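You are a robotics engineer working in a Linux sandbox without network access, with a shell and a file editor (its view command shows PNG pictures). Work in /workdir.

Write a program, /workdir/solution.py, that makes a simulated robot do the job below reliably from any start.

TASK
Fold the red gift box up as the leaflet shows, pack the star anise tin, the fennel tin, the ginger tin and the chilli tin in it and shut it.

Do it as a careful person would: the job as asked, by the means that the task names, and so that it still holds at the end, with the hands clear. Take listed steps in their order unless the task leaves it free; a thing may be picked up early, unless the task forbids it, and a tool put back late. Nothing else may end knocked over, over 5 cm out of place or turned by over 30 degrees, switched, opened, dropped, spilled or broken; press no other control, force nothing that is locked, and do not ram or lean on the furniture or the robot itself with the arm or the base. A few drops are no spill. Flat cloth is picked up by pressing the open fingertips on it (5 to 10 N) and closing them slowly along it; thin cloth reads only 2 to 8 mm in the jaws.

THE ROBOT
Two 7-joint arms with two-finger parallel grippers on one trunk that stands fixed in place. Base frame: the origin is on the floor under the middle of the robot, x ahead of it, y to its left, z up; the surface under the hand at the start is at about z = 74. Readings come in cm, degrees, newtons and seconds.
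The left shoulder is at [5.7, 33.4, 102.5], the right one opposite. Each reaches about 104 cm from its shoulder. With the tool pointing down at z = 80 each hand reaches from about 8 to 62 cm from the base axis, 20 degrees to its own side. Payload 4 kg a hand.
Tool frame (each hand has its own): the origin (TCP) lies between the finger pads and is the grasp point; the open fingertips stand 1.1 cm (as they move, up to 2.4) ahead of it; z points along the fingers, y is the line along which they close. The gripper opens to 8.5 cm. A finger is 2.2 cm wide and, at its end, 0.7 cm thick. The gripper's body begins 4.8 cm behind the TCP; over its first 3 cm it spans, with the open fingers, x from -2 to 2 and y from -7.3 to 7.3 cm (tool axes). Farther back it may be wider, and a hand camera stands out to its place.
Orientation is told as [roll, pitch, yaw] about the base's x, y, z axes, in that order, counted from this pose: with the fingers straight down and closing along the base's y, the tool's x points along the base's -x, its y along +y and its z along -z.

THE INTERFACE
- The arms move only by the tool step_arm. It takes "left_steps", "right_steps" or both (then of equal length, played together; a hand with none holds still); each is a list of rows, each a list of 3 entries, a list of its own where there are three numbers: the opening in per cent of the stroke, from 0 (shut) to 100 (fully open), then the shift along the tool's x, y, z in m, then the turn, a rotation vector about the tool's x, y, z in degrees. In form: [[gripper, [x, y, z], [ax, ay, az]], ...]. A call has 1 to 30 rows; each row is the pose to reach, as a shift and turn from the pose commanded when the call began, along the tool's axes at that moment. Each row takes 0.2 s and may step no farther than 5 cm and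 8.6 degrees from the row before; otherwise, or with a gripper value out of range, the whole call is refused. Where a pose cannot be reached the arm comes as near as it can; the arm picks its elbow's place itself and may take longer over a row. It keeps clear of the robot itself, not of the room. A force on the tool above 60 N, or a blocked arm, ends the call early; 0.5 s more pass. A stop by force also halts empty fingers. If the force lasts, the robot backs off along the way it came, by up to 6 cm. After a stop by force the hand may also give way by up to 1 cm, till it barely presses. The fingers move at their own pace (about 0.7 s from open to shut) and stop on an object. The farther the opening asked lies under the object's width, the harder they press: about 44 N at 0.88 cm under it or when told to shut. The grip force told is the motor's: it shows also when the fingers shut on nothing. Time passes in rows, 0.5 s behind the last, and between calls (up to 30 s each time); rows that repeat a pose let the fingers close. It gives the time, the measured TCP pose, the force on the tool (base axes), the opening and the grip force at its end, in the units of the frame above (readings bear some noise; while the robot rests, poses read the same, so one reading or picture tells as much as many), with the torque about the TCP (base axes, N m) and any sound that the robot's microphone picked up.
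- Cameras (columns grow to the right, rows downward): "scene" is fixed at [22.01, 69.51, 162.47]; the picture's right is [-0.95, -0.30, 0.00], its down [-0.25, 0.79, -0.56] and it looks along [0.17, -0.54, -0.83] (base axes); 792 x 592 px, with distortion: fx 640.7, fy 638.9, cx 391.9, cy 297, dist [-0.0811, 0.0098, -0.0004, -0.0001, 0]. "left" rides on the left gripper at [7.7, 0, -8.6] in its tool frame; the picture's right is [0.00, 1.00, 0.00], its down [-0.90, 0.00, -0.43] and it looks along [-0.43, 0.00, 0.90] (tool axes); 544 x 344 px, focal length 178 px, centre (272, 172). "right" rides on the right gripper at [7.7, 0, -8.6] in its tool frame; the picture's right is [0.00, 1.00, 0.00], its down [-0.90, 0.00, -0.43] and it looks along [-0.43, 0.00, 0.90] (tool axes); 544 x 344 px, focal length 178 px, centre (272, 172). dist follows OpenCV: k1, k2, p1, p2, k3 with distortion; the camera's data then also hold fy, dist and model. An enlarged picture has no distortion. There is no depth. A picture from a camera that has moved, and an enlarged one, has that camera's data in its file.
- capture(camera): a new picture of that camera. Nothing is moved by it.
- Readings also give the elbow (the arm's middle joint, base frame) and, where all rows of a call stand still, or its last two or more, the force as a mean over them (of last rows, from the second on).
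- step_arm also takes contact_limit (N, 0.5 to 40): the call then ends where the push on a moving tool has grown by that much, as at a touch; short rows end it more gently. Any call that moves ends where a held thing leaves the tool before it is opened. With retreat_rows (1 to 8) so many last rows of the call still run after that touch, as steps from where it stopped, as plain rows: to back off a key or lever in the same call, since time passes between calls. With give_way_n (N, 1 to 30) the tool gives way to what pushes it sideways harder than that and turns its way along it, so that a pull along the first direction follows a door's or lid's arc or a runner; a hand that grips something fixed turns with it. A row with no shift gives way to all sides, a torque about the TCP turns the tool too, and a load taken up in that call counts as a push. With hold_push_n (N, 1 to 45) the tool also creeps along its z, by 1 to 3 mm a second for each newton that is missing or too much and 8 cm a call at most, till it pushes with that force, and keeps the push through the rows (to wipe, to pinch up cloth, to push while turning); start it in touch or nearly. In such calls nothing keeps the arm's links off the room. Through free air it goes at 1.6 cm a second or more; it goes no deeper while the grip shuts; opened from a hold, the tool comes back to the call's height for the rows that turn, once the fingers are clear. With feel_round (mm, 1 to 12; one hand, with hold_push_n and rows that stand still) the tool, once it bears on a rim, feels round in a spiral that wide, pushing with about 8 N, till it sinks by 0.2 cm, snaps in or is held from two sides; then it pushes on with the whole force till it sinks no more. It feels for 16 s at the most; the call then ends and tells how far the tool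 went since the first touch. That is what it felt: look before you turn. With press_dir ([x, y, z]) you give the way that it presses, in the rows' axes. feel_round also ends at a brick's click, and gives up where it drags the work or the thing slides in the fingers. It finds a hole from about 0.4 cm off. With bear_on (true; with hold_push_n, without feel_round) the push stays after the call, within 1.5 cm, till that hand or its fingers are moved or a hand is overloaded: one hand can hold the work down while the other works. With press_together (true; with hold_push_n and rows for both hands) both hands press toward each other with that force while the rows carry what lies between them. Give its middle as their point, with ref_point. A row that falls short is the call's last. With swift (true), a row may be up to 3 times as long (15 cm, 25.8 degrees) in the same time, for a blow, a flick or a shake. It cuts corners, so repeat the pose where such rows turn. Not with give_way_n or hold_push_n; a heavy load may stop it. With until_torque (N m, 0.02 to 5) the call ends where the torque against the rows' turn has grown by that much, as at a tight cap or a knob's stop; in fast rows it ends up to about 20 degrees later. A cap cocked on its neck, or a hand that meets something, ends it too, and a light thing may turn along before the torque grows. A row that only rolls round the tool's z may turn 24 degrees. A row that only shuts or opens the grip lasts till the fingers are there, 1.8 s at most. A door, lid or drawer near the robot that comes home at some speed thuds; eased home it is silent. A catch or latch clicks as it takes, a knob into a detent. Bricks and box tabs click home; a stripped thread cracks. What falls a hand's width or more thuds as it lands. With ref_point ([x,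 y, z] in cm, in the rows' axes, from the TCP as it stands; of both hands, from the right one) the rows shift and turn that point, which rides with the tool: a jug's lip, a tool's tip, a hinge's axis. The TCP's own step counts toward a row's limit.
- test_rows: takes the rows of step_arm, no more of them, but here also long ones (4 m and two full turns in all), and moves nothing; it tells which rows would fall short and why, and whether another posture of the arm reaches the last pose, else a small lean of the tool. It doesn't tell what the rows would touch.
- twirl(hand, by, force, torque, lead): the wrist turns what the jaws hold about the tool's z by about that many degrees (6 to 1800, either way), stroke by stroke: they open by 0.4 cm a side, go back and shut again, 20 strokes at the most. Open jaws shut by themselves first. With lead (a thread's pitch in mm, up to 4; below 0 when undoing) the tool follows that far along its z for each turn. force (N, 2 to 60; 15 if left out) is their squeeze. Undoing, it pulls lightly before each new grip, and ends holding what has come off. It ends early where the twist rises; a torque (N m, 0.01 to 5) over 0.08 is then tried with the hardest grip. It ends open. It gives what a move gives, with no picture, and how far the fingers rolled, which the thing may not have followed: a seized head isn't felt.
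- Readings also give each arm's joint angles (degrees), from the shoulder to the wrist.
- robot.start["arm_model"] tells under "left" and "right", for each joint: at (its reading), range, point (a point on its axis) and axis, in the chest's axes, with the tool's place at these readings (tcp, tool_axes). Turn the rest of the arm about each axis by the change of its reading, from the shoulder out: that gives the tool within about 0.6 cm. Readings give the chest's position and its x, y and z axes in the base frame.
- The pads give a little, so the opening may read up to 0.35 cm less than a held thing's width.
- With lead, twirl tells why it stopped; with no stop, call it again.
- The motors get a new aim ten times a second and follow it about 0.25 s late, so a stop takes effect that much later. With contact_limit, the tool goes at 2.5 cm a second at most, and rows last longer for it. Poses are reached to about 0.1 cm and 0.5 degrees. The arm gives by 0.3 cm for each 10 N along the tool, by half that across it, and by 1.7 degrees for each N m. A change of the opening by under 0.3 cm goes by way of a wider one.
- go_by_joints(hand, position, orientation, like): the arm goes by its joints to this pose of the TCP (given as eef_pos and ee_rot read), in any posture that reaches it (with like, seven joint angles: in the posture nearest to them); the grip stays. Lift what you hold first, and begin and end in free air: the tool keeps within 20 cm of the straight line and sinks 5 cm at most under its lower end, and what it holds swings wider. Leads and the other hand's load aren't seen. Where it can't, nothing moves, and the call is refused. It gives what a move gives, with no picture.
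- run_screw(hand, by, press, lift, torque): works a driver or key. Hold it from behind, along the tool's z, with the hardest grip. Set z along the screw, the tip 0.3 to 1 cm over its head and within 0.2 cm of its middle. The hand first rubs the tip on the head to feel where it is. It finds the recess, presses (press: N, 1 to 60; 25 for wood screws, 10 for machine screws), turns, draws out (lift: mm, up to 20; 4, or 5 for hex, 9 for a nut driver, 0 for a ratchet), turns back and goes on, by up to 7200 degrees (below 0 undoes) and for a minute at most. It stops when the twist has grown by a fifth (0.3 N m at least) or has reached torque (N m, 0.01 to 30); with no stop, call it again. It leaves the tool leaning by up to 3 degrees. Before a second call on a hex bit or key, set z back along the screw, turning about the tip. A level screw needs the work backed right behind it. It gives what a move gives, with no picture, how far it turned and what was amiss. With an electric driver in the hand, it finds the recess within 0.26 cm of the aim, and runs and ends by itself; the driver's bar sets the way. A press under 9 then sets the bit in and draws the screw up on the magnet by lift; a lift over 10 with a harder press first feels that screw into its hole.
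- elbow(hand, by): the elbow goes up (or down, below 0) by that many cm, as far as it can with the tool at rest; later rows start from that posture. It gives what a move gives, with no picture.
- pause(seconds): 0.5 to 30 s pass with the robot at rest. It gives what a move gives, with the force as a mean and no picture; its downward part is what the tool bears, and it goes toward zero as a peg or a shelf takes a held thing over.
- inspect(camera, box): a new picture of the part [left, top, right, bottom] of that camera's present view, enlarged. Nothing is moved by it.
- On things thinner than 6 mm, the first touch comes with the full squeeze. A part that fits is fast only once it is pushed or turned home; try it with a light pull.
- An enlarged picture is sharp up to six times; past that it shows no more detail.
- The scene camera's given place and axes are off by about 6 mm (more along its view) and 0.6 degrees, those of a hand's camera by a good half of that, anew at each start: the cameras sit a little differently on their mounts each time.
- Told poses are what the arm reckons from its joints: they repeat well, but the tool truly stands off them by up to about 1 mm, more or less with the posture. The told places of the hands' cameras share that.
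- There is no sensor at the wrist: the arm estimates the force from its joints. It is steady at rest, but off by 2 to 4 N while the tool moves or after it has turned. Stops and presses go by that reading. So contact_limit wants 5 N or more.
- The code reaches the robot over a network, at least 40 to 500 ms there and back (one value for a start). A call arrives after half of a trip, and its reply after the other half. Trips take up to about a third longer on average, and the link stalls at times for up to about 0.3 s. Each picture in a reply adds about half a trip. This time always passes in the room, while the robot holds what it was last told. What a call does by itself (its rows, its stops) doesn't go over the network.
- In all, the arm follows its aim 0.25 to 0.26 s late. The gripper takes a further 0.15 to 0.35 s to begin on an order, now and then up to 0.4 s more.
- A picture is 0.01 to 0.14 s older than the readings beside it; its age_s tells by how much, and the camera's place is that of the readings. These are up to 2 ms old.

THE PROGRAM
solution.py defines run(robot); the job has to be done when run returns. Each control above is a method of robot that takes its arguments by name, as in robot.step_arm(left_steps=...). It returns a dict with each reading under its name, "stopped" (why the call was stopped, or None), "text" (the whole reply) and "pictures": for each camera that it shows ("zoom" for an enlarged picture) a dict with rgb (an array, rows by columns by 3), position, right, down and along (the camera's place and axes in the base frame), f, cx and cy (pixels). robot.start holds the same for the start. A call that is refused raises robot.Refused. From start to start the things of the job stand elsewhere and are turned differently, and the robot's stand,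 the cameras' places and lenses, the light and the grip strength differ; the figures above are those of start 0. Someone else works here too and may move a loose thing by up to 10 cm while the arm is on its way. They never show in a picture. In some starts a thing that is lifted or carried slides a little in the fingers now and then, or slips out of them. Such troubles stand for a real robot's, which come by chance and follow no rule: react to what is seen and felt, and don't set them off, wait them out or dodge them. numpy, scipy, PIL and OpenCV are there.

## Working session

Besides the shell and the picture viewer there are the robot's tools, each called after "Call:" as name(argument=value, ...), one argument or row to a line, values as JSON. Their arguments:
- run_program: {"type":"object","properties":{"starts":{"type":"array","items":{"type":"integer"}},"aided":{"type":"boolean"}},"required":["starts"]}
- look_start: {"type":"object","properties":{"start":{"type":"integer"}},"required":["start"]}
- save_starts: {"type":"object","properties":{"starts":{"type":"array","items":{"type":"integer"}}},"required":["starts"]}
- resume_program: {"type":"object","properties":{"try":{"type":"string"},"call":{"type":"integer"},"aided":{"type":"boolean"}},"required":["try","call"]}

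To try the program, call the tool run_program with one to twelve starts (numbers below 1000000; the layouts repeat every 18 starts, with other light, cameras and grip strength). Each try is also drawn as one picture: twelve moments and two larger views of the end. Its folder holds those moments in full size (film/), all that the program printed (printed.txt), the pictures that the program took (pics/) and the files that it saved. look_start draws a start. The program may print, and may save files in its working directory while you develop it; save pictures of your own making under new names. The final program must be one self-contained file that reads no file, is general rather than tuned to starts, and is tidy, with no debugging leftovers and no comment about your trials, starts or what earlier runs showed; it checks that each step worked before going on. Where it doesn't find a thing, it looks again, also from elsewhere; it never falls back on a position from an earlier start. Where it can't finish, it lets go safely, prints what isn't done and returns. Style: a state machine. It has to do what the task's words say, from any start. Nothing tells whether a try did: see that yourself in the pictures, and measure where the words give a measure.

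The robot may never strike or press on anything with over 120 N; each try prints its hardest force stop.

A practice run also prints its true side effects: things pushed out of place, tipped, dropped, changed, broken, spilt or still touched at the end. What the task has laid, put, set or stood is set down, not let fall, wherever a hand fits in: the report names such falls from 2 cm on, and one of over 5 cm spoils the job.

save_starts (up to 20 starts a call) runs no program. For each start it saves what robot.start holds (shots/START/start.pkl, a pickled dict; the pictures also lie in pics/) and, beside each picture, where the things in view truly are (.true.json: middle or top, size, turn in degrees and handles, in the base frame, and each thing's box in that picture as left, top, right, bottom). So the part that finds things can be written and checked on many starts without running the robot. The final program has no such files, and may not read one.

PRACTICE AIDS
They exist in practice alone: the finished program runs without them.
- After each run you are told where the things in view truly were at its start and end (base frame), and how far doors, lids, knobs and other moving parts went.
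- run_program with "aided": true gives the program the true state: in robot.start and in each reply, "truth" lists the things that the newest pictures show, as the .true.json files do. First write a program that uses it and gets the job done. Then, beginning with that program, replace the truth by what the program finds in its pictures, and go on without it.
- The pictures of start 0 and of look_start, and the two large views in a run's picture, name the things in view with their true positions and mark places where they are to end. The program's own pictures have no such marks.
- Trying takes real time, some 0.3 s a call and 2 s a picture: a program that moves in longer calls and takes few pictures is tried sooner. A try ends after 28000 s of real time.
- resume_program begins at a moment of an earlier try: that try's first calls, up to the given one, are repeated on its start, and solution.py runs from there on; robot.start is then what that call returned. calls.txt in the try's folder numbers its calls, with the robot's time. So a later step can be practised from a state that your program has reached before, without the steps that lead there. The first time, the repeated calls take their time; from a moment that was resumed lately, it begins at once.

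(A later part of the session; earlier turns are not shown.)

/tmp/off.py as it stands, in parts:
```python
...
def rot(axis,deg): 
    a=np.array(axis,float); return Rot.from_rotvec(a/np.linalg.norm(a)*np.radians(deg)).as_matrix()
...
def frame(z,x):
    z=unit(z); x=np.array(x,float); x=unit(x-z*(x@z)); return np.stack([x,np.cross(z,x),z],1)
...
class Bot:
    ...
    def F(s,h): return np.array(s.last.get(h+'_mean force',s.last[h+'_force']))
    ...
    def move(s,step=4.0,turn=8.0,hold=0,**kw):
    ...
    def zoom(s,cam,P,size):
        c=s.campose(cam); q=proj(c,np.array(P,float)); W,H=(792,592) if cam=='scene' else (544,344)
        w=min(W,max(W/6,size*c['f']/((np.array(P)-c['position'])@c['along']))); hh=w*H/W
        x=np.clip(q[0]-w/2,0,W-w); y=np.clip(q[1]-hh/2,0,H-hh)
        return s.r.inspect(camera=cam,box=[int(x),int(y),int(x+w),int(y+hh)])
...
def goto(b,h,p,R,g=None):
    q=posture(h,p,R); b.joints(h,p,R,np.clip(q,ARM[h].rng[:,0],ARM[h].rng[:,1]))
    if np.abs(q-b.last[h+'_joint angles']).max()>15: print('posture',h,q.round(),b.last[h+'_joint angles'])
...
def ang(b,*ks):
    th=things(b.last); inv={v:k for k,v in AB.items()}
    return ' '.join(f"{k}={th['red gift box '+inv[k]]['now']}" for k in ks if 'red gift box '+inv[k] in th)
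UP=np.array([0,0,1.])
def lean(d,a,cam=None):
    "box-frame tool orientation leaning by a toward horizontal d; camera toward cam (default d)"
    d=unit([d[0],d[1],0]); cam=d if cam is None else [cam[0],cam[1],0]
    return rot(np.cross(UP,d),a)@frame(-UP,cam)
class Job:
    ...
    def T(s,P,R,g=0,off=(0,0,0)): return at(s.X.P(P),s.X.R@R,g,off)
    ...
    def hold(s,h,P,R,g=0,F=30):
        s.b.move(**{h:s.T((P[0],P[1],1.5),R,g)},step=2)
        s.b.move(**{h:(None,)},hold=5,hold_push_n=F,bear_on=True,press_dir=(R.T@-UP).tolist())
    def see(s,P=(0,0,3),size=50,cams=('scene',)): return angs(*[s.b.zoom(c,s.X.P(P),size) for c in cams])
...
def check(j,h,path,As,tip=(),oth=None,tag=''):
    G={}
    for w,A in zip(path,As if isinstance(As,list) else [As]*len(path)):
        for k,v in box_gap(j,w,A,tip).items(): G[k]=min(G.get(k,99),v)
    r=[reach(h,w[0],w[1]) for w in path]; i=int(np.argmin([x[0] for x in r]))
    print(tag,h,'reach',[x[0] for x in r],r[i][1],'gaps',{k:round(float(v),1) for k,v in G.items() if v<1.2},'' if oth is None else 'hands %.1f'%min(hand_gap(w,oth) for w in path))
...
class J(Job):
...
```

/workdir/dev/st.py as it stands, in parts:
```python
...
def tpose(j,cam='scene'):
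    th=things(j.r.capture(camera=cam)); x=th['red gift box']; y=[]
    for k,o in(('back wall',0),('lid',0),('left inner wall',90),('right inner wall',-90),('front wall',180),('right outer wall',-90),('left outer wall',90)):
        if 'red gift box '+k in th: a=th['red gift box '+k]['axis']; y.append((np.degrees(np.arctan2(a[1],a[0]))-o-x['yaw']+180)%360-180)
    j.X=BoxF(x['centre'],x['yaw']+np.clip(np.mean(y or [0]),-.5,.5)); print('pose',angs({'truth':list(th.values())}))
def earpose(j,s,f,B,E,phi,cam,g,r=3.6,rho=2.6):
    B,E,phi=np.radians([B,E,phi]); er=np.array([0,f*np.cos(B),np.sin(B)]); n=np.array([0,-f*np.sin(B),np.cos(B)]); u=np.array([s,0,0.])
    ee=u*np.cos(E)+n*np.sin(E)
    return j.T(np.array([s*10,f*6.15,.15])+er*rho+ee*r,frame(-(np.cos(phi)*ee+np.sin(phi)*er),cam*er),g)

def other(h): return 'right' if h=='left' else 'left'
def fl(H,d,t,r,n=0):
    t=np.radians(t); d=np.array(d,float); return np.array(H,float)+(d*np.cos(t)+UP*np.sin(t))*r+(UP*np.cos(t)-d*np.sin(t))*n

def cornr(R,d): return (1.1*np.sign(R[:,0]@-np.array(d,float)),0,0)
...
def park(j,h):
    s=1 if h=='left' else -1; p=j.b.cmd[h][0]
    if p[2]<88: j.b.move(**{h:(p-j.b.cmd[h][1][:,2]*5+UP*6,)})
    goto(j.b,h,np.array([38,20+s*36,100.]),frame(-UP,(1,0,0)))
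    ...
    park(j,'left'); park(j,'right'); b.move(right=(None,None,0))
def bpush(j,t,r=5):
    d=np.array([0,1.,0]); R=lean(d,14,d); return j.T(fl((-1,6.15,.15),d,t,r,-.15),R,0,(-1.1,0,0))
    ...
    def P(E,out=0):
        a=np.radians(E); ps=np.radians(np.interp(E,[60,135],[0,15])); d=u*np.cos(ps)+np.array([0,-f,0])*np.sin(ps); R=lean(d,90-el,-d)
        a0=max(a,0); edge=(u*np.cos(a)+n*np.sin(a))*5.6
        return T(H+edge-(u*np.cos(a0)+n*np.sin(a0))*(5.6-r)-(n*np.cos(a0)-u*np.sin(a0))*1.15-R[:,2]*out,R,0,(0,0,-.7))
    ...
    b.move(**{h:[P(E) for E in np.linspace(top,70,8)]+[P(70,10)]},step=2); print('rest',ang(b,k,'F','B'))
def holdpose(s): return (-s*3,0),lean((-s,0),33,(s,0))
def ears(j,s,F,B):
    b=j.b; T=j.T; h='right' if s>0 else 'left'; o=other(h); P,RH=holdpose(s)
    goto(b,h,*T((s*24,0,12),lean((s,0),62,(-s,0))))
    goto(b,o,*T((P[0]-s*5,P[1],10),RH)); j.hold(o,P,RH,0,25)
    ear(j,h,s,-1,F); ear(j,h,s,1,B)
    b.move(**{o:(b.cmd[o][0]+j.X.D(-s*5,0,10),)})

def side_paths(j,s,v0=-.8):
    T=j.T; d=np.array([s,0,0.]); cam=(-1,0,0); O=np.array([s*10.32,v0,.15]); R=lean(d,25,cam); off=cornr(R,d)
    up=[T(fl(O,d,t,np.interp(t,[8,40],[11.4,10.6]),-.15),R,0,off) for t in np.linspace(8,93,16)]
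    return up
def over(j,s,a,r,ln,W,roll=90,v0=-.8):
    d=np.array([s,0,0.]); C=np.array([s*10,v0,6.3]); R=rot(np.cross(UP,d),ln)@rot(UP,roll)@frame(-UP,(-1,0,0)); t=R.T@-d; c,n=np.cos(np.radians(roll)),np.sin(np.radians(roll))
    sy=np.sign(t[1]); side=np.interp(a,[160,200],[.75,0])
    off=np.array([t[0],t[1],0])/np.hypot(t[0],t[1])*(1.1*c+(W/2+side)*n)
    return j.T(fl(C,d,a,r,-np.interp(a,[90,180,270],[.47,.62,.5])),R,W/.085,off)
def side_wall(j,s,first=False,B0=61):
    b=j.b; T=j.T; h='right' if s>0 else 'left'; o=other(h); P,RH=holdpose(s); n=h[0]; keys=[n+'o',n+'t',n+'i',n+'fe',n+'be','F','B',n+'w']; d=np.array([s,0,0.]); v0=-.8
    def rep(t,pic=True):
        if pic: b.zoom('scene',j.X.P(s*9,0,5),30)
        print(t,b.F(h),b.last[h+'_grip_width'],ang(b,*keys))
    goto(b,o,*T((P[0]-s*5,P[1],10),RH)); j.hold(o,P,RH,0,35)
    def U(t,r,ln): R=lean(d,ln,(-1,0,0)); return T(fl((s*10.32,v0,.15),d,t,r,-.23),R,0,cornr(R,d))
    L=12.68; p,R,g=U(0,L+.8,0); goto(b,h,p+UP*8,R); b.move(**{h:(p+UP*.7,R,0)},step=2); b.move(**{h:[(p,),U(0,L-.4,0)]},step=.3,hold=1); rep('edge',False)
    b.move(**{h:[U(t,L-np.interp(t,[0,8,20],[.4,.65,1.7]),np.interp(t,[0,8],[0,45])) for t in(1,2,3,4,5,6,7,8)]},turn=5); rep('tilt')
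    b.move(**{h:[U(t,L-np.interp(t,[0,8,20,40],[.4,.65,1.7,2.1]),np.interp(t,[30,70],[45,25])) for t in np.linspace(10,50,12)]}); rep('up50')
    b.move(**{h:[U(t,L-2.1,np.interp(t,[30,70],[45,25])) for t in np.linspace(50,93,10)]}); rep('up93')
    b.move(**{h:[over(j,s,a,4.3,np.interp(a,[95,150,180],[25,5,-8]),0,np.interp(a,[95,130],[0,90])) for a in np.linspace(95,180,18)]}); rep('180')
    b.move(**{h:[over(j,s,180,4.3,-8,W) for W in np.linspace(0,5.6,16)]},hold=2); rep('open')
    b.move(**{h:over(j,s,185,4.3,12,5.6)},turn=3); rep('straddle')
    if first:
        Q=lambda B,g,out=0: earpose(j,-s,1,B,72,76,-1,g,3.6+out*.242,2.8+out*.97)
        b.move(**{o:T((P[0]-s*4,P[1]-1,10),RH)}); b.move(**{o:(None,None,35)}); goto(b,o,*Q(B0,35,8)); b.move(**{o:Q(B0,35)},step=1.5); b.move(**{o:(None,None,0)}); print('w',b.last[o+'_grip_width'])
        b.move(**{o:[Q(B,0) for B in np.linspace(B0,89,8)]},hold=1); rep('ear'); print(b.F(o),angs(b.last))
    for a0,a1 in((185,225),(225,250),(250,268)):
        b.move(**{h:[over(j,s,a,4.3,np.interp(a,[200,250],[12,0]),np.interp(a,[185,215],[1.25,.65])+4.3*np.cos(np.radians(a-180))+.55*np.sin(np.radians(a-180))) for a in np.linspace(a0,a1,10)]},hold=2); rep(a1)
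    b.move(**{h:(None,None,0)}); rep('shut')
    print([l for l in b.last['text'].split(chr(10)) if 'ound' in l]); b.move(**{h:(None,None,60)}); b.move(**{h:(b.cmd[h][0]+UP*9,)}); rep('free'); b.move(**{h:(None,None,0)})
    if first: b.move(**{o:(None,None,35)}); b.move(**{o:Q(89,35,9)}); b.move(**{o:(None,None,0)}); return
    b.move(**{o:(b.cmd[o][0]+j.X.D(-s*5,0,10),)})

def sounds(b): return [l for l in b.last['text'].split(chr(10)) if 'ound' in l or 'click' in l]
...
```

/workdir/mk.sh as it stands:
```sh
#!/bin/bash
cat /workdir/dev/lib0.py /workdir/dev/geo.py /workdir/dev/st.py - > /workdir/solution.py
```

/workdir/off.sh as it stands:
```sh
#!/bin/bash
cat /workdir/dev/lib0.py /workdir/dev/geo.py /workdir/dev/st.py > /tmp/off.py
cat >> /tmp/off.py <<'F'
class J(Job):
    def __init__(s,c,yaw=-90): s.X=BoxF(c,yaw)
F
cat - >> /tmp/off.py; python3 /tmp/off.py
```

View /tmp/a.png

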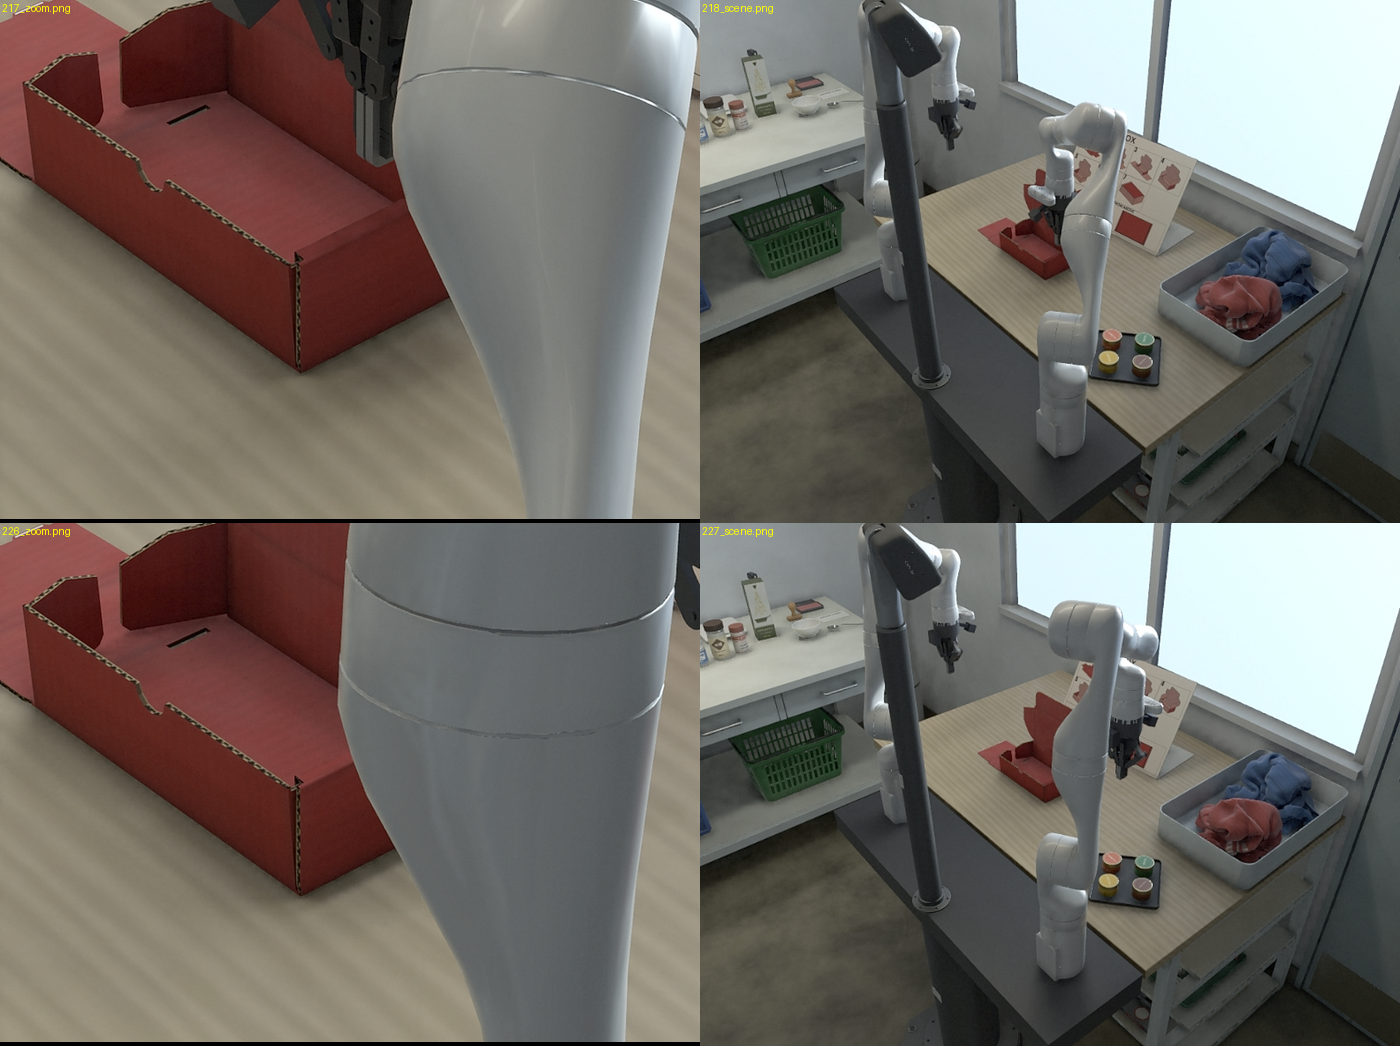

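```bash
cd /workdir; python3 - <<'E'
s=open('dev/st.py').read()
i=s.index('def side_paths'); k=s.index('def over(')
s=s[:i]+s[k:]
i=s.index('def side_wall')
s=s[:i]+'''def sounds(b): return [l for l in b.last['text'].split(chr(10)) if 'heard' in l]
def side_wall(j,s,first=False,B0=61):
    b=j.b; T=j.T; h='right' if s>0 else 'left'; o=other(h); P,RH=holdpose(s); n=h[0]; keys=[n+'o',n+'t',n+'i',n+'fe',n+'be','F','B']; d=np.array([s,0,0.]); v0=-.8
    def rep(t,pic=False):
        if pic: b.zoom('scene',j.X.P(s*9,0,5),30)
        print(t,b.F(h),b.last[h+'_grip_width'],ang(b,*keys))
    RW=frame(-UP,(0,1,0))
    if first: goto(b,o,*T((P[0]-s*5,P[1],10),RH)); j.hold(o,P,RH,0,35)
    else:
        b.move(**{o:(None,None,45)}); goto(b,o,*T((-s*10,-1.5,10),RW,45)); b.move(**{o:T((-s*10,-1.5,3),RW,45)},step=1.5); b.move(**{o:(None,None,0)}); b.move(**{o:(b.cmd[o][0]-UP*.6,)},step=.3,hold=1); print('hold',b.F(o),b.last[o+'_grip_width'])
    def U(P,ln): R=lean(d,ln,(-1,0,0)); return T(P,R,0,cornr(R,d))
    H=(s*10.32,v0,.15); L=12.68; E=fl(H,d,0,L,-.15)
    goto(b,h,*U(E+d*.8+UP*8,0)); b.move(**{h:U(E+d*.8+UP*.6,0)},step=2)
    b.move(**{h:[U(E+d*.7-UP*.05,0),U(E-d*.25-UP*.05,0)]},step=.3,hold=1); rep('edge')
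    b.move(**{h:[U(fl(H,d,t,L-np.interp(t,[0,20],[.25,.4]),-.2),0) for t in np.linspace(2,40,20)]},hold=1); rep('carry')
    b.move(**{h:U(fl(H,d,40,L+2.5,-.5),0)},step=.6); rep('rest')
    b.move(**{h:[U(E+d*1.5+UP*4,10),U(E+d*.6+UP*.45,10),U(E-d*.25+UP*.45,10)]},step=1)
    b.move(**{h:[U(fl(H,d,t,np.interp(t,[3,12,30,60],[12.4,11.6,10.5,8.8]),-.15),np.interp(t,[3,12],[10,35])) for t in np.linspace(3,90,24)]},step=1); rep('up')
    b.move(**{h:[U(fl((s*10.3,v0,6.26),d,t,2.8,-.15),np.interp(t,[90,150],[35,5])) for t in np.linspace(90,150,16)]},hold=1); rep('over')
    b.move(**{h:[over(j,s,150,r,5,0,ro) for r,ro in zip(np.linspace(2.8,4.3,12),np.linspace(0,90,12))]},hold=1)
    if first:
        Q=lambda B,g,out=0: earpose(j,-s,1,B,72,76,-1,g,3.6+out*.242,2.8+out*.97)
        b.move(**{o:T((P[0]-s*4,P[1]-1,10),RH)}); b.move(**{o:(None,None,35)}); goto(b,o,*Q(B0,35,8)); b.move(**{o:Q(B0,35)},step=1.5); b.move(**{o:(None,None,0)}); print('w',b.last[o+'_grip_width'])
        b.move(**{o:[Q(B,0) for B in np.linspace(B0,91,8)]},hold=1); rep('ear')
    b.move(**{h:[over(j,s,a,4.3,np.interp(a,[150,180],[5,-8]),0) for a in np.linspace(150,180,8)]}); rep('180')
    b.move(**{h:[over(j,s,180,4.3,-8,W) for W in np.linspace(0,5.6,16)]},hold=2)
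    b.move(**{h:over(j,s,185,4.3,12,5.6)},turn=3); rep('straddle')
    r=lambda a: np.interp(a,[205,250],[4.3,5.2])
    for a0,a1 in((185,225),(225,252)):
        b.move(**{h:[over(j,s,a,r(a),np.interp(a,[200,250],[12,-3]),np.interp(a,[185,215],[1.25,.65])+r(a)*np.cos(np.radians(a-180))+.55*np.sin(np.radians(a-180))) for a in np.linspace(a0,a1,12)]},hold=2); rep(a1)
    b.move(**{h:(None,None,0)}); rep('shut')
    def S(l,w=1.2):
        R=rot(np.cross(UP,d),l)@frame(-UP,(0,-1,0)); W=b.last[h+'_grip_width']; return T((s*(10.47-W/2+max(0,-l)*.065),v0,w),R,0)
    for l,w in((5,1.25),(-3,1.1))*5:
        b.move(**{h:S(l,w)},turn=2,hold=2); rep(l)
        if sounds(b): break
    b.move(**{h:(None,None,50)}); b.move(**{h:(b.cmd[h][0]+UP*7,)}); b.move(**{h:(None,None,0)}); rep('free')
    R=frame(-UP,(0,-1,0)); b.move(**{h:T((s*9.95,v0,6.8),R)}); b.move(**{h:(None,)},hold=5,hold_push_n=25); rep('press'); b.move(**{h:T((s*9.95,v0,12),R)}); rep('done',True)
    if first: b.move(**{o:(None,None,35)}); b.move(**{o:Q(91,35,9)})
    else: b.move(**{o:(None,None,45)}); b.move(**{o:T((-s*10,-1.5,11),RW,45)})
    b.move(**{o:(None,None,0)})
'''
open('dev/st.py','w').write(s)
E
./off.sh <<'E'
j=J((44.2,22)); A=dict(F=86,B=89,ro=90,rt=85,ri=95,rfe=90,rbe=90,lfe=72,lbe=68)
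for cam in(1,-1):
  for v in(-1.5,-3):
    check(j,'right',[j.T((10,v,w),frame(-UP,(0,cam,0)),45) for w in(10,3)],A,tag=str((cam,v)))
check(j,'left',[over(j,-1,185,4.3,12,5.6)],A)
E
```

```text
(1, -1.5) right reach [55, 63] [ 51.  46.  -0.  72.   0.  62. -51.   0.] gaps {'L': -2.0, 'T': -1.5, 'rw': -2.1} 
(1, -3) right reach [56, 65] [ 52.  45.  -0.  74.   0.  61. -52.   0.] gaps {'L': -0.6, 'T': -0.3, 'rw': -0.6} 
(-1, -1.5) right reach [53, 60] [ 44.  46. -13.  72.  11.  63. 122.  10.] gaps {} 
(-1, -3) right reach [54, 61] [ 45.  45. -14.  74.  11.  62. 120.  10.] gaps {} 
 left reach [27] [   0.   31.   10.  118.  -29.   37. -148.    5.] gaps {'lfe': 0.2, 'lbe': 1.1} 
```

```bash
cd /workdir; sed -i 's/RW=frame(-UP,(0,1,0))/RW=frame(-UP,(0,-1,0))/' dev/st.py; tail -1 runs/045_start2/calls.txt; ./mk.sh <<'E'
def run(robot):
    j=Job(robot,(44.2,22.0),-89); b=j.b; tpose(j)
    side_wall(j,-1)
    park(j,'left'); park(j,'right'); tpose(j)
E
```

```text
181 414.4 s capture
```

Call:
resume_program(
  try="045_start2",
  call=181,
  aided=true,
)

```text
start 2: the program ran to its end; ended at 532 s after 45 calls; force stops 0; side effects: none; picture: runs/046_start2/film.png
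truly, at the start (base frame, cm): red gift box middle [33.5, 16.3, 74.1], turned -82.0 degrees; star anise tin middle [32.7, -30.1, 76.0], turned -170.0 degrees; red gift box inside top [33.9, 16.3, 74.3], turned -82.0 degrees; fennel tin middle [38.6, -25.1, 76.0], turned -145.0 degrees; ginger tin middle [27.6, -24.2, 76.0], turned -120.0 degrees; chilli tin middle [33.6, -19.2, 76.0], turned -95.0 degrees; red gift box right lid wing middle [53.3, 7.5, 74.1], turned to 0.0 degrees (shut 90.0, open 0.0); red gift box right back ear middle [44.3, 5.0, 74.1], turned to 0.0 degrees (shut 90.0, open 0.0); red gift box lid middle [51.6, 18.9, 74.1], turned to -0.0 degrees (shut 90.0, open 0.0); red gift box tuck flap middle [60.2, 20.1, 74.1], turned to -0.0 degrees (shut 90.0, open 0.0); red gift box back wall middle [42.6, 17.6, 74.1], turned to -0.0 degrees (shut 90.0, open 0.0); leaflet middle [77.8, 21.2, 87.3], turned -85.0 degrees; red t-shirt middle [63.8, -33.2, 78.8], its own corners (two of the hem, then the upper outer ends) [[73.2, -32.4, 74.7], [62.8, -35.1, 74.6], [71.9, -20.3, 75.6], [70.7, -39.2, 74.5]], the middle of its top edge [52.8, -30.0, 74.9], 12% lying open; red gift box right outer wall middle [35.4, 3.0, 74.1], turned to 0.0 degrees (shut 90.0, open 0.0); red gift box right wall top middle [35.9, -0.3, 74.1], turned to 0.0 degrees (shut 90.0, open 0.0); spice tray middle [33.1, -24.6, 74.6], turned -140.0 degrees
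truly, at the end (base frame, cm): red gift box middle [44.2, 22.3, 74.1], turned -89.0 degrees; star anise tin middle [32.7, -30.1, 76.0], turned -170.0 degrees; red gift box inside top [44.6, 22.3, 74.3], turned -89.0 degrees; fennel tin middle [38.6, -25.1, 76.0], turned -145.0 degrees; ginger tin middle [27.6, -24.2, 76.0], turned -120.0 degrees; chilli tin middle [33.6, -19.2, 76.0], turned -95.0 degrees; red gift box left inner wall middle [43.8, 41.1, 77.7], turned to -0.1 degrees (shut 90.0, open 0.0); spice tray middle [33.1, -24.6, 74.6], turned -140.0 degrees; red gift box left lid wing middle [51.4, 33.9, 86.3], turned to 0.1 degrees (shut 90.0, open 0.0); red gift box left wall top middle [43.9, 39.0, 75.1], turned to 43.5 degrees (shut 90.0, open 0.0); red gift box left front ear middle [40.5, 33.1, 77.1], turned to 72.8 degrees (shut 90.0, open 0.0); red gift box left outer wall middle [43.9, 35.7, 74.5], turned to 6.5 degrees (shut 90.0, open 0.0); red gift box right lid wing middle [51.8, 11.0, 86.3], turned to 0.1 degrees (shut 90.0, open 0.0); red gift box left back ear middle [47.9, 33.4, 77.3], turned to 68.4 degrees (shut 90.0, open 0.0); red gift box right wall top middle [44.4, 12.3, 80.3], turned to 85.2 degrees (shut 90.0, open 0.0); red gift box right front ear middle [41.0, 12.3, 77.1], turned to 89.5 degrees (shut 90.0, open 0.0)
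truly, parts that move: red gift box right lid wing turns from 90 (shut) to 0 (open) degrees: 0 at the start, 0 to 0.2 on the way, 0.1 at the end; red gift box right back ear turns from 90 (shut) to 0 (open) degrees: 0 at the start, 0 to 90 on the way, 89.5 at the end; red gift box lid turns from 90 (shut) to 0 (open) degrees: -0 at the start, -0.1 to -0 on the way, -0.1 at the end; red gift box tuck flap turns from 90 (shut) to 0 (open) degrees: -0 at the start, -0 to -0 on the way, -0 at the end; red gift box back wall turns from 90 (shut) to 0 (open) degrees: -0 at the start, -0 to 89 on the way, 84.2 at the end; red gift box right outer wall turns from 90 (shut) to 0 (open) degrees: 0 at the start, 0 to 90.4 on the way, 89.6 at the end; red gift box right wall top turns from 90 (shut) to 0 (open) degrees: 0 at the start, 0 to 85.7 on the way, 85.2 at the end; red gift box right inner wall turns from 90 (shut) to 0 (open) degrees: 99.8 at the start, 94.1 to 99.8 on the way, 94.1 at the end
pose lfe=72 rfe=90 lbe=68 lo=0 lt=0 li=-0 rt=85 lw=0 rw=0 | [44.2, 22.0, 74.1] -89.0 0
hold [-2.8 -2.9 13.4] 0.96
edge [ 0.7  8.9 -0.7] 0.0 lo=0.0 lt=0.0 li=-0.0 F=86.1
carry [ 0.7  5.8 -2. ] 0.0 lo=20.7 lt=20.8 li=13.8 F=86.1
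rest [ 1.5  3.7 -1.6] 0.0 lt=3.7 li=-1.5 F=86.1 B=85.1
up [ 1.1  3.6 -4.1] 0.0 lo=6.5 li=-0.1 lfe=72.7 lbe=68.5
over [ 0.6  3.6 -3.2] 0.0 lo=6.5 lfe=72.7 lbe=68.5 F=85.9
180 [-1.   0.1 -0.3] 0.0 lfe=72.7 lbe=68.5 F=85.9
straddle [ 0.1 -1.4 -1.5] 5.64 lo=6.5 lt=43.6 lfe=71.9 lbe=68.5
225 [ 0.69 -0.83 -0.79] 4.39 lo=6.5 lt=43.6 lfe=86.0 lbe=68.5 F=87.8
252 [-0.15 -0.44  0.48] 2.81 lo=6.5 lt=43.6 li=-0.1 lfe=87.6 lbe=68.5
shut [-0.28  1.24  1.28] 0.52 lo=6.5 lt=43.6 li=-0.1 lfe=98.1 lbe=68.5
5 [-0.49 -4.75  3.41] 0.57 lo=6.5 lt=43.6 li=-0.1 lfe=89.0 lbe=68.5
-3 [ 0.04 -1.31  4.64] 0.36 lo=6.5 lt=43.6 li=-0.1 lfe=89.7 lbe=68.5
5 [ 1.17 -4.79  0.18] 0.57 lo=6.5 lt=43.6 li=-0.1 lfe=88.5 lbe=68.5
-3 [ 1.47 -1.74  4.11] 0.39 lo=6.5 lt=43.6 li=-0.1 lfe=89.6 lbe=68.5
5 [ 2.42 -3.64 -0.38] 0.52 lo=6.5 lt=43.6 li=-0.1 lfe=88.5 lbe=68.5
-3 [-0.77 -1.77  1.31] 0.39 lo=6.5 lt=43.6 li=-0.1 lfe=89.4 lbe=68.5
5 [ 0.94 -3.52 -1.18] 0.57 lo=6.5 lt=43.6 li=-0.1 lfe=88.3 lbe=68.4
-3 [ 0.84 -1.21  1.16] 0.39 lo=6.5 lt=43.6 li=-0.1 lfe=89.6 lbe=68.4
5 [ 0.83 -4.22 -0.19] 0.52 lo=6.5 lt=43.6 li=-0.1 lfe=88.9 lbe=68.4
-3 [ 0.66 -1.23  1.69] 0.36 lo=6.5 lt=43.6 li=-0.1 lfe=89.7 lbe=68.4
free [ 0.83 -1.21 -1.07] 0.0 lo=6.5 li=-0.1 lfe=72.8 lbe=68.4
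press [ 0.03 -1.29 -1.69] 0.0 lo=6.5 lt=43.5 li=-0.1 lfe=72.8 lbe=68.4
done [ 0.  -1.7 -2.5] 0.0 lfe=72.8 lbe=68.4 F=90.2
pose lfe=73 rfe=90 lbe=68 lo=6 lt=44 li=-0 rt=85 lw=0 rw=0 | [44.2, 22.3, 74.1] -89.0 0
```

```bash
cd /workdir
python3 - <<'E'
s=open('dev/st.py').read()
i=s.index('def bpush'); k=s.index('def holdpose')
s=s[:i]+'''TIP=np.array([(a*1.1,c*y,z) for a in(-1,1) for c in(-1,1) for y,z in((.75,0),(1.3,-.6))])
def ear(j,h,s,f,W,top=157,r=4.3):
    b=j.b if hasattr(j,'b') else None; T=j.T; k='lr'[s>0]+'fb'[f>0]+'e'
    Wr=np.radians(W); er=np.array([0,f*np.cos(Wr),np.sin(Wr)]); n=np.array([0,-f*np.sin(Wr),np.cos(Wr)]); u=np.array([s,0,0.]); H=np.array([s*10,f*6.15,.15])
    def P(E,out=0):
        a=np.radians(E); ps=np.radians(np.interp(E,[90,150],[0,70])); d=u*np.cos(ps)+np.array([0,-f,0])*np.sin(ps)
        R=lean(d,np.interp(E,[40,110],[62,18]),-u)
        a0=max(a,0); edge=(u*np.cos(a)+n*np.sin(a))*5.6; t=n*np.cos(a0)-u*np.sin(a0); Q=TIP@R.T
        C=H+er*np.interp(E,[40,110],[2.4,.7])+edge-(u*np.cos(a0)+n*np.sin(a0))*(5.6-r+np.interp(E,[0,90],[.6,0]))-t*(.15+(Q@t).max())
        C[2]=max(C[2],.6-Q[:,2].min())
        return T(C-R[:,2]*out,R)
    Es=np.linspace(-65,top,30); path=[P(E) for E in Es]
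    if b is None: return path,Es
    b.move(**{h:[P(-65,8),P(-65)]},step=2)
    b.move(**{h:path},hold=1); print(k,b.F(h),j.see(cams=('scene',h)))
    b.move(**{h:[P(E) for E in np.linspace(top,60,14)]+[P(60,10)]},step=2); print('rest',j.see(cams=('scene',h)))
'''+s[k:]
i=s.index('def ears'); k=s.index('def over(')
s=s[:i]+'''def ears(j,s,F,B):
    b=j.b; T=j.T; h='right' if s>0 else 'left'; o=other(h); RH=frame(-UP,(0,-1,0))
    goto(b,h,*T((s*24,0,12),lean((s,0),62,(-s,0))))
    goto(b,o,*T((-s*19,0,10),RH)); j.hold(o,(-s*19,0),RH,0,25)
    ear(j,h,s,-1,F); ear(j,h,s,1,B)
    b.move(**{o:(b.cmd[o][0]+UP*10,)})
'''+s[k:]
s=s.replace("""    if first: goto(b,o,*T((P[0]-s*5,P[1],10),RH)); j.hold(o,P,RH,0,35)
    else:
""","""    if 1: goto(b,o,*T((P[0]-s*3,P[1],10),RH)); j.hold(o,P,RH,0,35)
    else:
""")
s=s.replace("np.interp(t,[3,12,30,60],[12.4,11.6,10.5,8.8]),-.15),np.interp(t,[3,12],[10,35])) for t in np.linspace(3,90,24)]","np.interp(t,[3,7,13],[12.4,11.6,8.8]),-.15),np.interp(t,[3,7,13,45,90],[10,32,50,50,35])) for t in np.r_[3:13:1,13:90:16j.imag/3.2]]")
s=s.replace("np.r_[3:13:1,13:90:16j.imag/3.2]","np.r_[np.arange(3,13),np.linspace(13,90,16)]")
s=s.replace("""    else: b.move(**{o:(None,None,45)}); b.move(**{o:T((-s*10,-1.5,11),RW,45)})
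""","""    else: b.move(**{o:T((P[0]-s*3,P[1],11),RH)})
""")
open('dev/st.py','w').write(s)
E
./off.sh <<'E'
j=J((44.2,22))
for s in(1,-1):
  h='right' if s>0 else 'left'; n=h[0]; H=j.T((-s*19,0,.3),frame(-UP,(0,-1,0)))
  check(j,other(h),[H],dict(F=88,B=60,lfe=87,lbe=87,rfe=87,rbe=87),tip=('lo','li','lt','ro','ri','rt'),tag='hold')
  for f,W in((-1,88),(1,60)):
    k=n+'fb'[f>0]+'e'; p,Es=ear(j,h,s,f,W)
    check(j,h,p[::2]+p[-1:],[{**dict(F=88,B=60),n+'fe':87,n+'be':-10,k:max(E,-40 if f<0 else -10)} for E in list(Es[::2])+[Es[-1]]],tip=(k,),oth=H,tag=k)
A=dict(F=86,B=89,ro=90,rt=85,ri=95,rfe=90,rbe=90,lfe=87,lbe=87)
for P in((3,0),(2,-1),(1,-1)):
  check(j,'right',[j.T((P[0]+a,P[1],w),holdpose(-1)[1]) for a,w in((3,10),(1.5,5),(0,.3))],A,tip=('base',),oth=over(j,-1,180,4.3,-8,5.6),tag=str(P))
E
```

```text
hold left reach [27] [   5.   39.   24.  117.  -31.   30. -138.   15.] gaps {} 
rfe right reach [12, 12, 13, 14, 16, 18, 19, 21, 24, 30, 38, 53, 64, 61, 51, 51] [  18.   63.  -16.  132. -129.   58. -157.   15.] gaps {'base': 0.5, 'rfe': -0.2, 'ro': 0.6} hands 11.3
rbe right reach [45, 45, 45, 44, 43, 44, 42, 40, 39, 42, 47, 50, 53, 56, 61, 63] [ -8.  64. -45. 104. -51.  13. 128.  40.] gaps {'rbe': -0.4, 'rw': 0.9} hands 11.4
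hold right reach [55] [ 32.  49. -20.  89.  21.  45. 120.  15.] gaps {} 
lfe left reach [27, 30, 33, 35, 37, 39, 41, 42, 38, 33, 29, 32, 35, 38, 40, 39] [-75.  68. -37. 116.  -9.  50. 142. -35.] gaps {'base': 0.5, 'lfe': -0.2, 'lo': 0.6} hands 11.3
lbe left reach [45, 44, 44, 44, 45, 46, 46, 49, 51, 44, 39, 28, 22, 18, 15, 16] [ -6.  33.  -9. 129. -48.   1. 137.  -5.] gaps {'lbe': -0.4, 'lw': 0.9} hands 11.4
(3, 0) right reach [49, 50, 52] [ 34.  41.  -8.  96. -44.  30.  87.   5.] gaps {'base': 1.0, 'F': 0.8, 'B': 0.6, 'L': -0.2, 'rfe': 0.8, 'rbe': 0.8, 'ro': 0.7, 'rt': 0.2, 'ri': 0.2, 'rw': -0.1} hands 1.9
(2, -1) right reach [49, 50, 51] [ 41.  40.   0.  96. -52.  32.  92.   0.] gaps {'base': 1.0, 'F': 0.2, 'L': 0.8, 'ro': 0.9, 'rt': 0.9, 'ri': 0.9, 'rw': 0.9} hands 0.9
(1, -1) right reach [50, 51, 53] [ 37.  41.  -7.  95. -43.  29.  84.   5.] gaps {'base': 1.0, 'F': 0.1, 'L': 0.8, 'T': 1.1, 'rfe': 1.1, 'ro': 0.4, 'rt': 0.4, 'ri': 0.7, 'rw': 0.9} hands -0.0
```

```bash
cd /workdir; sed -i 's/def holdpose(s): return (-s\*3,0)/def holdpose(s): return (-s*2.7,-.6)/' dev/st.py; ./mk.sh <<'E'
def run(robot):
    j=Job(robot,(44.2,22.1),-90); b=j.b; tpose(j)
    ears(j,-1,90,61); ears(j,1,88,61); tpose(j)
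    side_wall(j,1,True); tpose(j)
    side_wall(j,-1)
    park(j,'left'); park(j,'right'); tpose(j)
E
```

```text
(no output)
```

Call:
resume_program(
  try="026_start2",
  call=74,
  aided=true,
)

```text
start 2: the program ran to its end; ended at 527 s after 130 calls; force stops 0; side effects: none; picture: runs/047_start2/film.png
truly, at the start (base frame, cm): red gift box middle [33.5, 16.3, 74.1], turned -82.0 degrees; star anise tin middle [32.7, -30.1, 76.0], turned -170.0 degrees; red gift box inside top [33.9, 16.3, 74.3], turned -82.0 degrees; fennel tin middle [38.6, -25.1, 76.0], turned -145.0 degrees; ginger tin middle [27.6, -24.2, 76.0], turned -120.0 degrees; chilli tin middle [33.6, -19.2, 76.0], turned -95.0 degrees; red gift box right lid wing middle [53.3, 7.5, 74.1], turned to 0.0 degrees (shut 90.0, open 0.0); red gift box right back ear middle [44.3, 5.0, 74.1], turned to 0.0 degrees (shut 90.0, open 0.0); red gift box lid middle [51.6, 18.9, 74.1], turned to -0.0 degrees (shut 90.0, open 0.0); red gift box tuck flap middle [60.2, 20.1, 74.1], turned to -0.0 degrees (shut 90.0, open 0.0); red gift box back wall middle [42.6, 17.6, 74.1], turned to -0.0 degrees (shut 90.0, open 0.0); leaflet middle [77.8, 21.2, 87.3], turned -85.0 degrees; red t-shirt middle [63.8, -33.2, 78.8], its own corners (two of the hem, then the upper outer ends) [[73.2, -32.4, 74.7], [62.8, -35.1, 74.6], [71.9, -20.3, 75.6], [70.7, -39.2, 74.5]], the middle of its top edge [52.8, -30.0, 74.9], 12% lying open; red gift box right outer wall middle [35.4, 3.0, 74.1], turned to 0.0 degrees (shut 90.0, open 0.0); red gift box right wall top middle [35.9, -0.3, 74.1], turned to 0.0 degrees (shut 90.0, open 0.0); spice tray middle [33.1, -24.6, 74.6], turned -140.0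 degrees
truly, at the end (base frame, cm): red gift box middle [44.4, 22.1, 74.1], turned -90.0 degrees; star anise tin middle [32.7, -30.1, 76.0], turned -170.0 degrees; red gift box inside top [44.8, 22.1, 74.3], turned -90.0 degrees; fennel tin middle [38.6, -25.1, 76.0], turned -145.0 degrees; ginger tin middle [27.6, -24.2, 76.0], turned -120.0 degrees; chilli tin middle [33.6, -19.2, 76.0], turned -95.0 degrees; spice tray middle [33.1, -24.6, 74.6], turned -140.0 degrees; red gift box left inner wall middle [44.3, 42.2, 74.2], turned to -0.2 degrees (shut 90.0, open 0.0); red gift box left wall top middle [44.3, 38.9, 74.2], turned to -0.0 degrees (shut 90.0, open 0.0); red gift box right inner wall middle [44.5, 2.0, 74.2], turned to 0.1 degrees (shut 90.0, open 0.0); red gift box left lid wing middle [55.6, 33.6, 85.2], turned to 0.1 degrees (shut 90.0, open 0.0); red gift box left front ear middle [40.9, 32.5, 77.1], turned to 81.7 degrees (shut 90.0, open 0.0); red gift box left outer wall middle [44.3, 35.5, 74.2], turned to 0.1 degrees (shut 90.0, open 0.0); red gift box left back ear middle [49.4, 33.0, 77.9], turned to 71.6 degrees (shut 90.0, open 0.0); red gift box right wall top middle [44.5, 5.3, 74.2], turned to -0.2 degrees (shut 90.0, open 0.0); red gift box right lid wing middle [55.8, 10.7, 85.2], turned to 0.1 degrees (shut 90.0, open 0.0)
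truly, parts that move: red gift box right lid wing turns from 90 (shut) to 0 (open) degrees: 0 at the start, 0 to 0.2 on the way, 0.1 at the end; red gift box right back ear turns from 90 (shut) to 0 (open) degrees: 0 at the start, -4.5 to 153.2 on the way, 83 at the end; red gift box lid turns from 90 (shut) to 0 (open) degrees: -0 at the start, -0.1 to 0.1 on the way, -0.1 at the end; red gift box tuck flap turns from 90 (shut) to 0 (open) degrees: -0 at the start, -0 to -0 on the way, -0 at the end; red gift box back wall turns from 90 (shut) to 0 (open) degrees: -0 at the start, -0.1 to 90.3 on the way, 65 at the end; red gift box right outer wall turns from 90 (shut) to 0 (open) degrees: 0 at the start, 0 to 0.8 on the way, 0.1 at the end; red gift box right wall top turns from 90 (shut) to 0 (open) degrees: 0 at the start, -0.8 to 0 on the way, -0.2 at the end; red gift box front wall turns from 90 (shut) to 0 (open) degrees: 0 at the start, 0 to 160.9 on the way, 90.3 at the end
] 0.47 ro=0.4 rt=-0.2 rfe=88.2 rbe=83.1
-3 [0.51 1.7  5.79] 0.36 ro=0.4 rt=-0.2 rfe=88.1 rbe=83.1
5 [1.4  4.23 3.49] 0.47 ro=0.4 rt=-0.2 rfe=87.8 rbe=83.1
-3 [ 0.74 -0.11  6.04] 0.36 ro=0.4 rt=-0.2 rfe=88.2 rbe=83.1
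5 [1.6  4.44 2.89] 0.52 ro=0.4 rt=-0.2 rfe=88.0 rbe=83.1
-3 [0.94 0.76 3.82] 0.39 ro=0.4 rt=-0.2 rfe=88.1 rbe=83.1
free [-0.96 -0.17  1.77] 0.0 ro=0.4 rfe=85.3 rbe=83.1
press [-0.29 -0.11  7.31] 0.0 ro=0.1 rt=-0.2 rfe=80.3 rbe=83.1
done [-0.4  0.3  1.5] 0.0 rfe=76.3 rbe=83.1 B=90.3
pose lfe=85 rfe=76 lbe=72 rbe=83 lo=0 lt=-1 ro=0 rt=-0 lw=0 rw=0 | [44.2, 22.0, 74.1] -90.0 0
edge [-1.2  9.2 -0.5] 0.0 lo=0.0 lt=-0.4 li=0.4 lfe=84.8 F=91.4 B=65.2
carry [ 0.8  3.6 -3.8] 0.0 lo=1.3 lt=-1.3 li=-1.3 lfe=84.8 F=91.3 B=65.2
rest [ 1.   3.7 -2.7] 0.0 lt=-1.3 li=-1.3 lfe=84.8 F=91.2 B=65.2
up [ 0.6  3.7 -3. ] 0.0 lo=1.1 lt=-1.1 lfe=84.8 lbe=71.6 F=91.1 B=65.2
over [ 0.8  3.2 -1.4] 0.0 lo=1.1 lt=-1.1 lfe=84.8 lbe=71.6 F=91.1 B=65.2
HANDS -0.7
180 [-2.4 -1.2 -1.1] 0.0 lo=1.1 lfe=84.8 lbe=71.6 F=91.0 B=65.2
HANDS -0.8
straddle [-1.5 -1.6 -0.7] 5.64 lo=1.1 lt=-1.1 lfe=84.8 lbe=71.6 F=90.9 B=65.2
225 [-0.61 -0.62 -1.79] 4.45 lo=1.1 lt=-1.1 li=-1.0 lfe=85.9 lbe=71.6 F=90.8 B=65.1
252 [-0.19 -0.97 -0.47] 2.83 lo=1.1 lt=-1.1 li=-1.0 lfe=87.6 lbe=71.6 F=90.8 B=65.1
shut [ 0.29  2.36 -0.27] 0.65 lo=1.0 lt=-1.1 li=-1.0 lfe=97.8 lbe=71.6 F=91.1 B=65.1
5 [ 1.5  -4.49  4.64] 0.52 lo=1.0 lt=-1.0 li=-1.0 lfe=90.1 lbe=71.6 F=91.3 B=65.1
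-3 [ 0.74 -1.88  4.28] 0.39 lo=1.0 lt=-1.0 li=-1.0 lfe=89.3 lbe=71.6 F=91.6 B=65.1
5 [ 1.75 -5.24  0.18] 0.52 lo=1.0 lt=-1.0 li=-1.0 lfe=89.2 lbe=71.6 F=91.9 B=65.1
-3 [ 0.2  -2.    3.48] 0.39 lo=1.0 lt=-1.0 li=-1.0 lfe=89.2 lbe=71.6 F=91.8 B=65.1
5 [ 2.37 -5.56 -0.1 ] 0.52 lo=1.0 lt=-1.0 li=-1.0 lfe=89.0 lbe=71.6 F=91.9 B=65.1
-3 [ 1.54 -1.1   4.56] 0.39 lo=1.0 lt=-1.0 li=-1.0 lfe=89.4 lbe=71.6 F=91.9 B=65.1
5 [ 1.72 -5.53 -0.56] 0.52 lo=1.0 lt=-1.0 li=-1.0 lfe=88.8 lbe=71.6 F=91.9 B=65.1
-3 [ 1.67 -0.74  3.56] 0.39 lo=1.0 lt=-1.0 li=-1.0 lfe=89.4 lbe=71.6 F=91.6 B=65.1
5 [ 2.04 -4.68 -0.47] 0.52 lo=1.0 lt=-0.9 li=-1.0 lfe=89.0 lbe=71.6 F=91.8 B=65.1
-3 [ 1.39 -2.7   2.77] 0.39 lo=1.0 lt=-0.9 li=-1.0 lfe=89.2 lbe=71.6 F=91.5 B=65.1
free [-1.49  0.09 -1.46] 0.0 lo=1.0 lt=-0.9 lfe=85.0 lbe=71.6 F=90.8 B=65.1
press [-0.12 -1.6   5.4 ] 0.0 lo=0.1 lt=-0.0 li=-0.2 lfe=82.9 lbe=71.6 F=92.2 B=65.1
done [-0.5 -1.4 -2. ] 0.0 lo=0.1 lfe=81.7 lbe=71.6 F=90.3 B=65.1
pose lfe=82 lbe=72 lo=0 lt=-0 li=-0 rt=-0 ri=0 lw=0 rw=0 | [44.4, 22.1, 74.1] -90.0 0
```

```bash
cd /workdir; head -20 runs/047_start2/printed.txt | cut -c1-220
```

```text
pose lfe=-45 rfe=-45 lbe=4 lo=0 lt=-0 li=-0 rt=-0 ri=0 lw=0 | [44.0, 22.1, 74.1] -90.0 0
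lfe [ 1.13  4.05 -1.85] F=90 lfe=156 rfe=-45 lbe=4 rbe=-1 lo=-0 lt=0 ro=-0 rt=-1 ri=1 | [44.2, 22.1, 74.1] -90.0 0
rest lfe=85 rfe=-45 lbe=4 rbe=-1 lo=-0 lt=0 li=0 ro=-0 rt=-1 ri=1 | [44.2, 22.1, 74.1] -90.0 0
lbe [-0.14  2.76 -0.5 ] F=89 B=62 lfe=85 rfe=-45 lbe=152 rbe=-1 lo=-0 ro=-0 rt=-1 ri=1 | [44.2, 22.1, 74.1] -90.0 0
rest rfe=-45 lbe=82 rbe=-1 lo=-0 lt=0 li=0 ro=-0 rt=-1 ri=1 lw=0 | [44.2, 22.1, 74.1] -90.0 0
rfe [1.63 1.08 2.89] F=91 lfe=85 rfe=155 lbe=82 rbe=-1 lo=-0 lt=-1 li=1 ro=0 rt=-1 | [44.2, 22.1, 74.2] -90.0 0
rest lfe=85 rfe=84 lbe=82 rbe=-1 lo=-0 lt=-1 li=1 ro=0 rt=-1 ri=1 | [44.2, 22.1, 74.2] -90.0 0
rbe [-0.86  1.17  1.09] B=63 lfe=85 rfe=84 lbe=82 rbe=153 lo=-0 lt=-1 li=1 ro=0 rt=-1 | [44.2, 22.1, 74.1] -91.0 0
rest lfe=85 lbe=82 rbe=83 lo=-0 lt=-1 li=1 ro=0 rt=-1 ri=0 rw=0 | [44.2, 22.1, 74.2] -90.0 0
pose lfe=85 lbe=82 rbe=83 lo=0 lt=-1 li=1 rt=-1 ri=0 lw=0 rw=0 | [44.2, 22.1, 74.2] -90.0 0
edge [ 0.3 -3.4  4.2] 0.0 ro=0.1 rt=-0.6 ri=0.5 rfe=84.2 F=89.6 B=61.4
carry [0.7 0.  0.8] 0.0 ro=0.8 rt=-0.8 ri=-0.9 rfe=84.2 F=89.6 B=61.4
rest [0.5 1.3 1.6] 0.0 rt=-0.8 ri=-0.9 rfe=84.2 F=89.6 B=61.4
up [-1.9  1.   3.9] 0.0 ro=0.0 rt=-0.2 ri=0.2 rfe=84.2 rbe=83.3 F=89.6 B=61.4
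over [-0.8  1.6  1.4] 0.0 ro=0.0 rt=-0.2 rfe=84.2 rbe=83.3 F=89.6 B=61.4
w 0.31
ear [-0.6 -0.2  1.3] 0.0 rfe=84.0 rbe=83.2
180 [-0.1  1.4  1.7] 0.0 rfe=84.0 rbe=83.2 F=89.6
straddle [0.4 0.3 2.2] 5.64 ro=0.2 rfe=84.0 rbe=83.2
225 [-0.1  -0.08  1.4 ] 4.37 ro=0.2 rt=-0.2 rfe=86.7 rbe=83.2 F=89.6
```

```bash
cd /workdir; grep -n capture runs/047_start2/calls.txt | tail -5; python3 - <<'E'
s=open('dev/st.py').read()
s=s.replace("U(E+d*.7-UP*.05,0),U(E-d*.25-UP*.05,0)","U(E+d*.7-UP*.1,0),U(E-d*.7-UP*.1,0)")
s=s.replace("L-np.interp(t,[0,20],[.25,.4]),-.2),0) for t in np.linspace(2,40,20)]","L-.7,-.25),0) for t in np.r_[.5,1,1.5,np.linspace(2.5,42,16)]]")
s=s.replace("t,2.8,-.15),np.interp(t,[90,150],[35,5])) for t in np.linspace(90,150,16)]","t,np.interp(t,[125,150],[2,2.8]),np.interp(t,[90,120,150],[-.15,.6,0])),np.interp(t,[90,150],[35,5])) for t in np.linspace(90,150,16)]")
s=s.replace("turn=2,hold=2); rep(l)\n        if sounds(b): break","turn=2,hold=2); rep(l)\n        if sounds(b): break\n        if b.last[h+'_grip_width']<.7: raise SystemExit")
open('dev/st.py','w').write(s)
E
./mk.sh <<'E'
def run(robot):
    j=Job(robot,(44.2,22.1),-90); b=j.b; tpose(j)
    side_wall(j,1,True); tpose(j)
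    side_wall(j,-1)
    park(j,'left'); park(j,'right'); tpose(j)
E
```

```text
74:74 179.8 s capture
75:75 180.0 s capture
118:118 292.3 s capture
163:163 419.7 s capture
204:204 526.8 s capture
```

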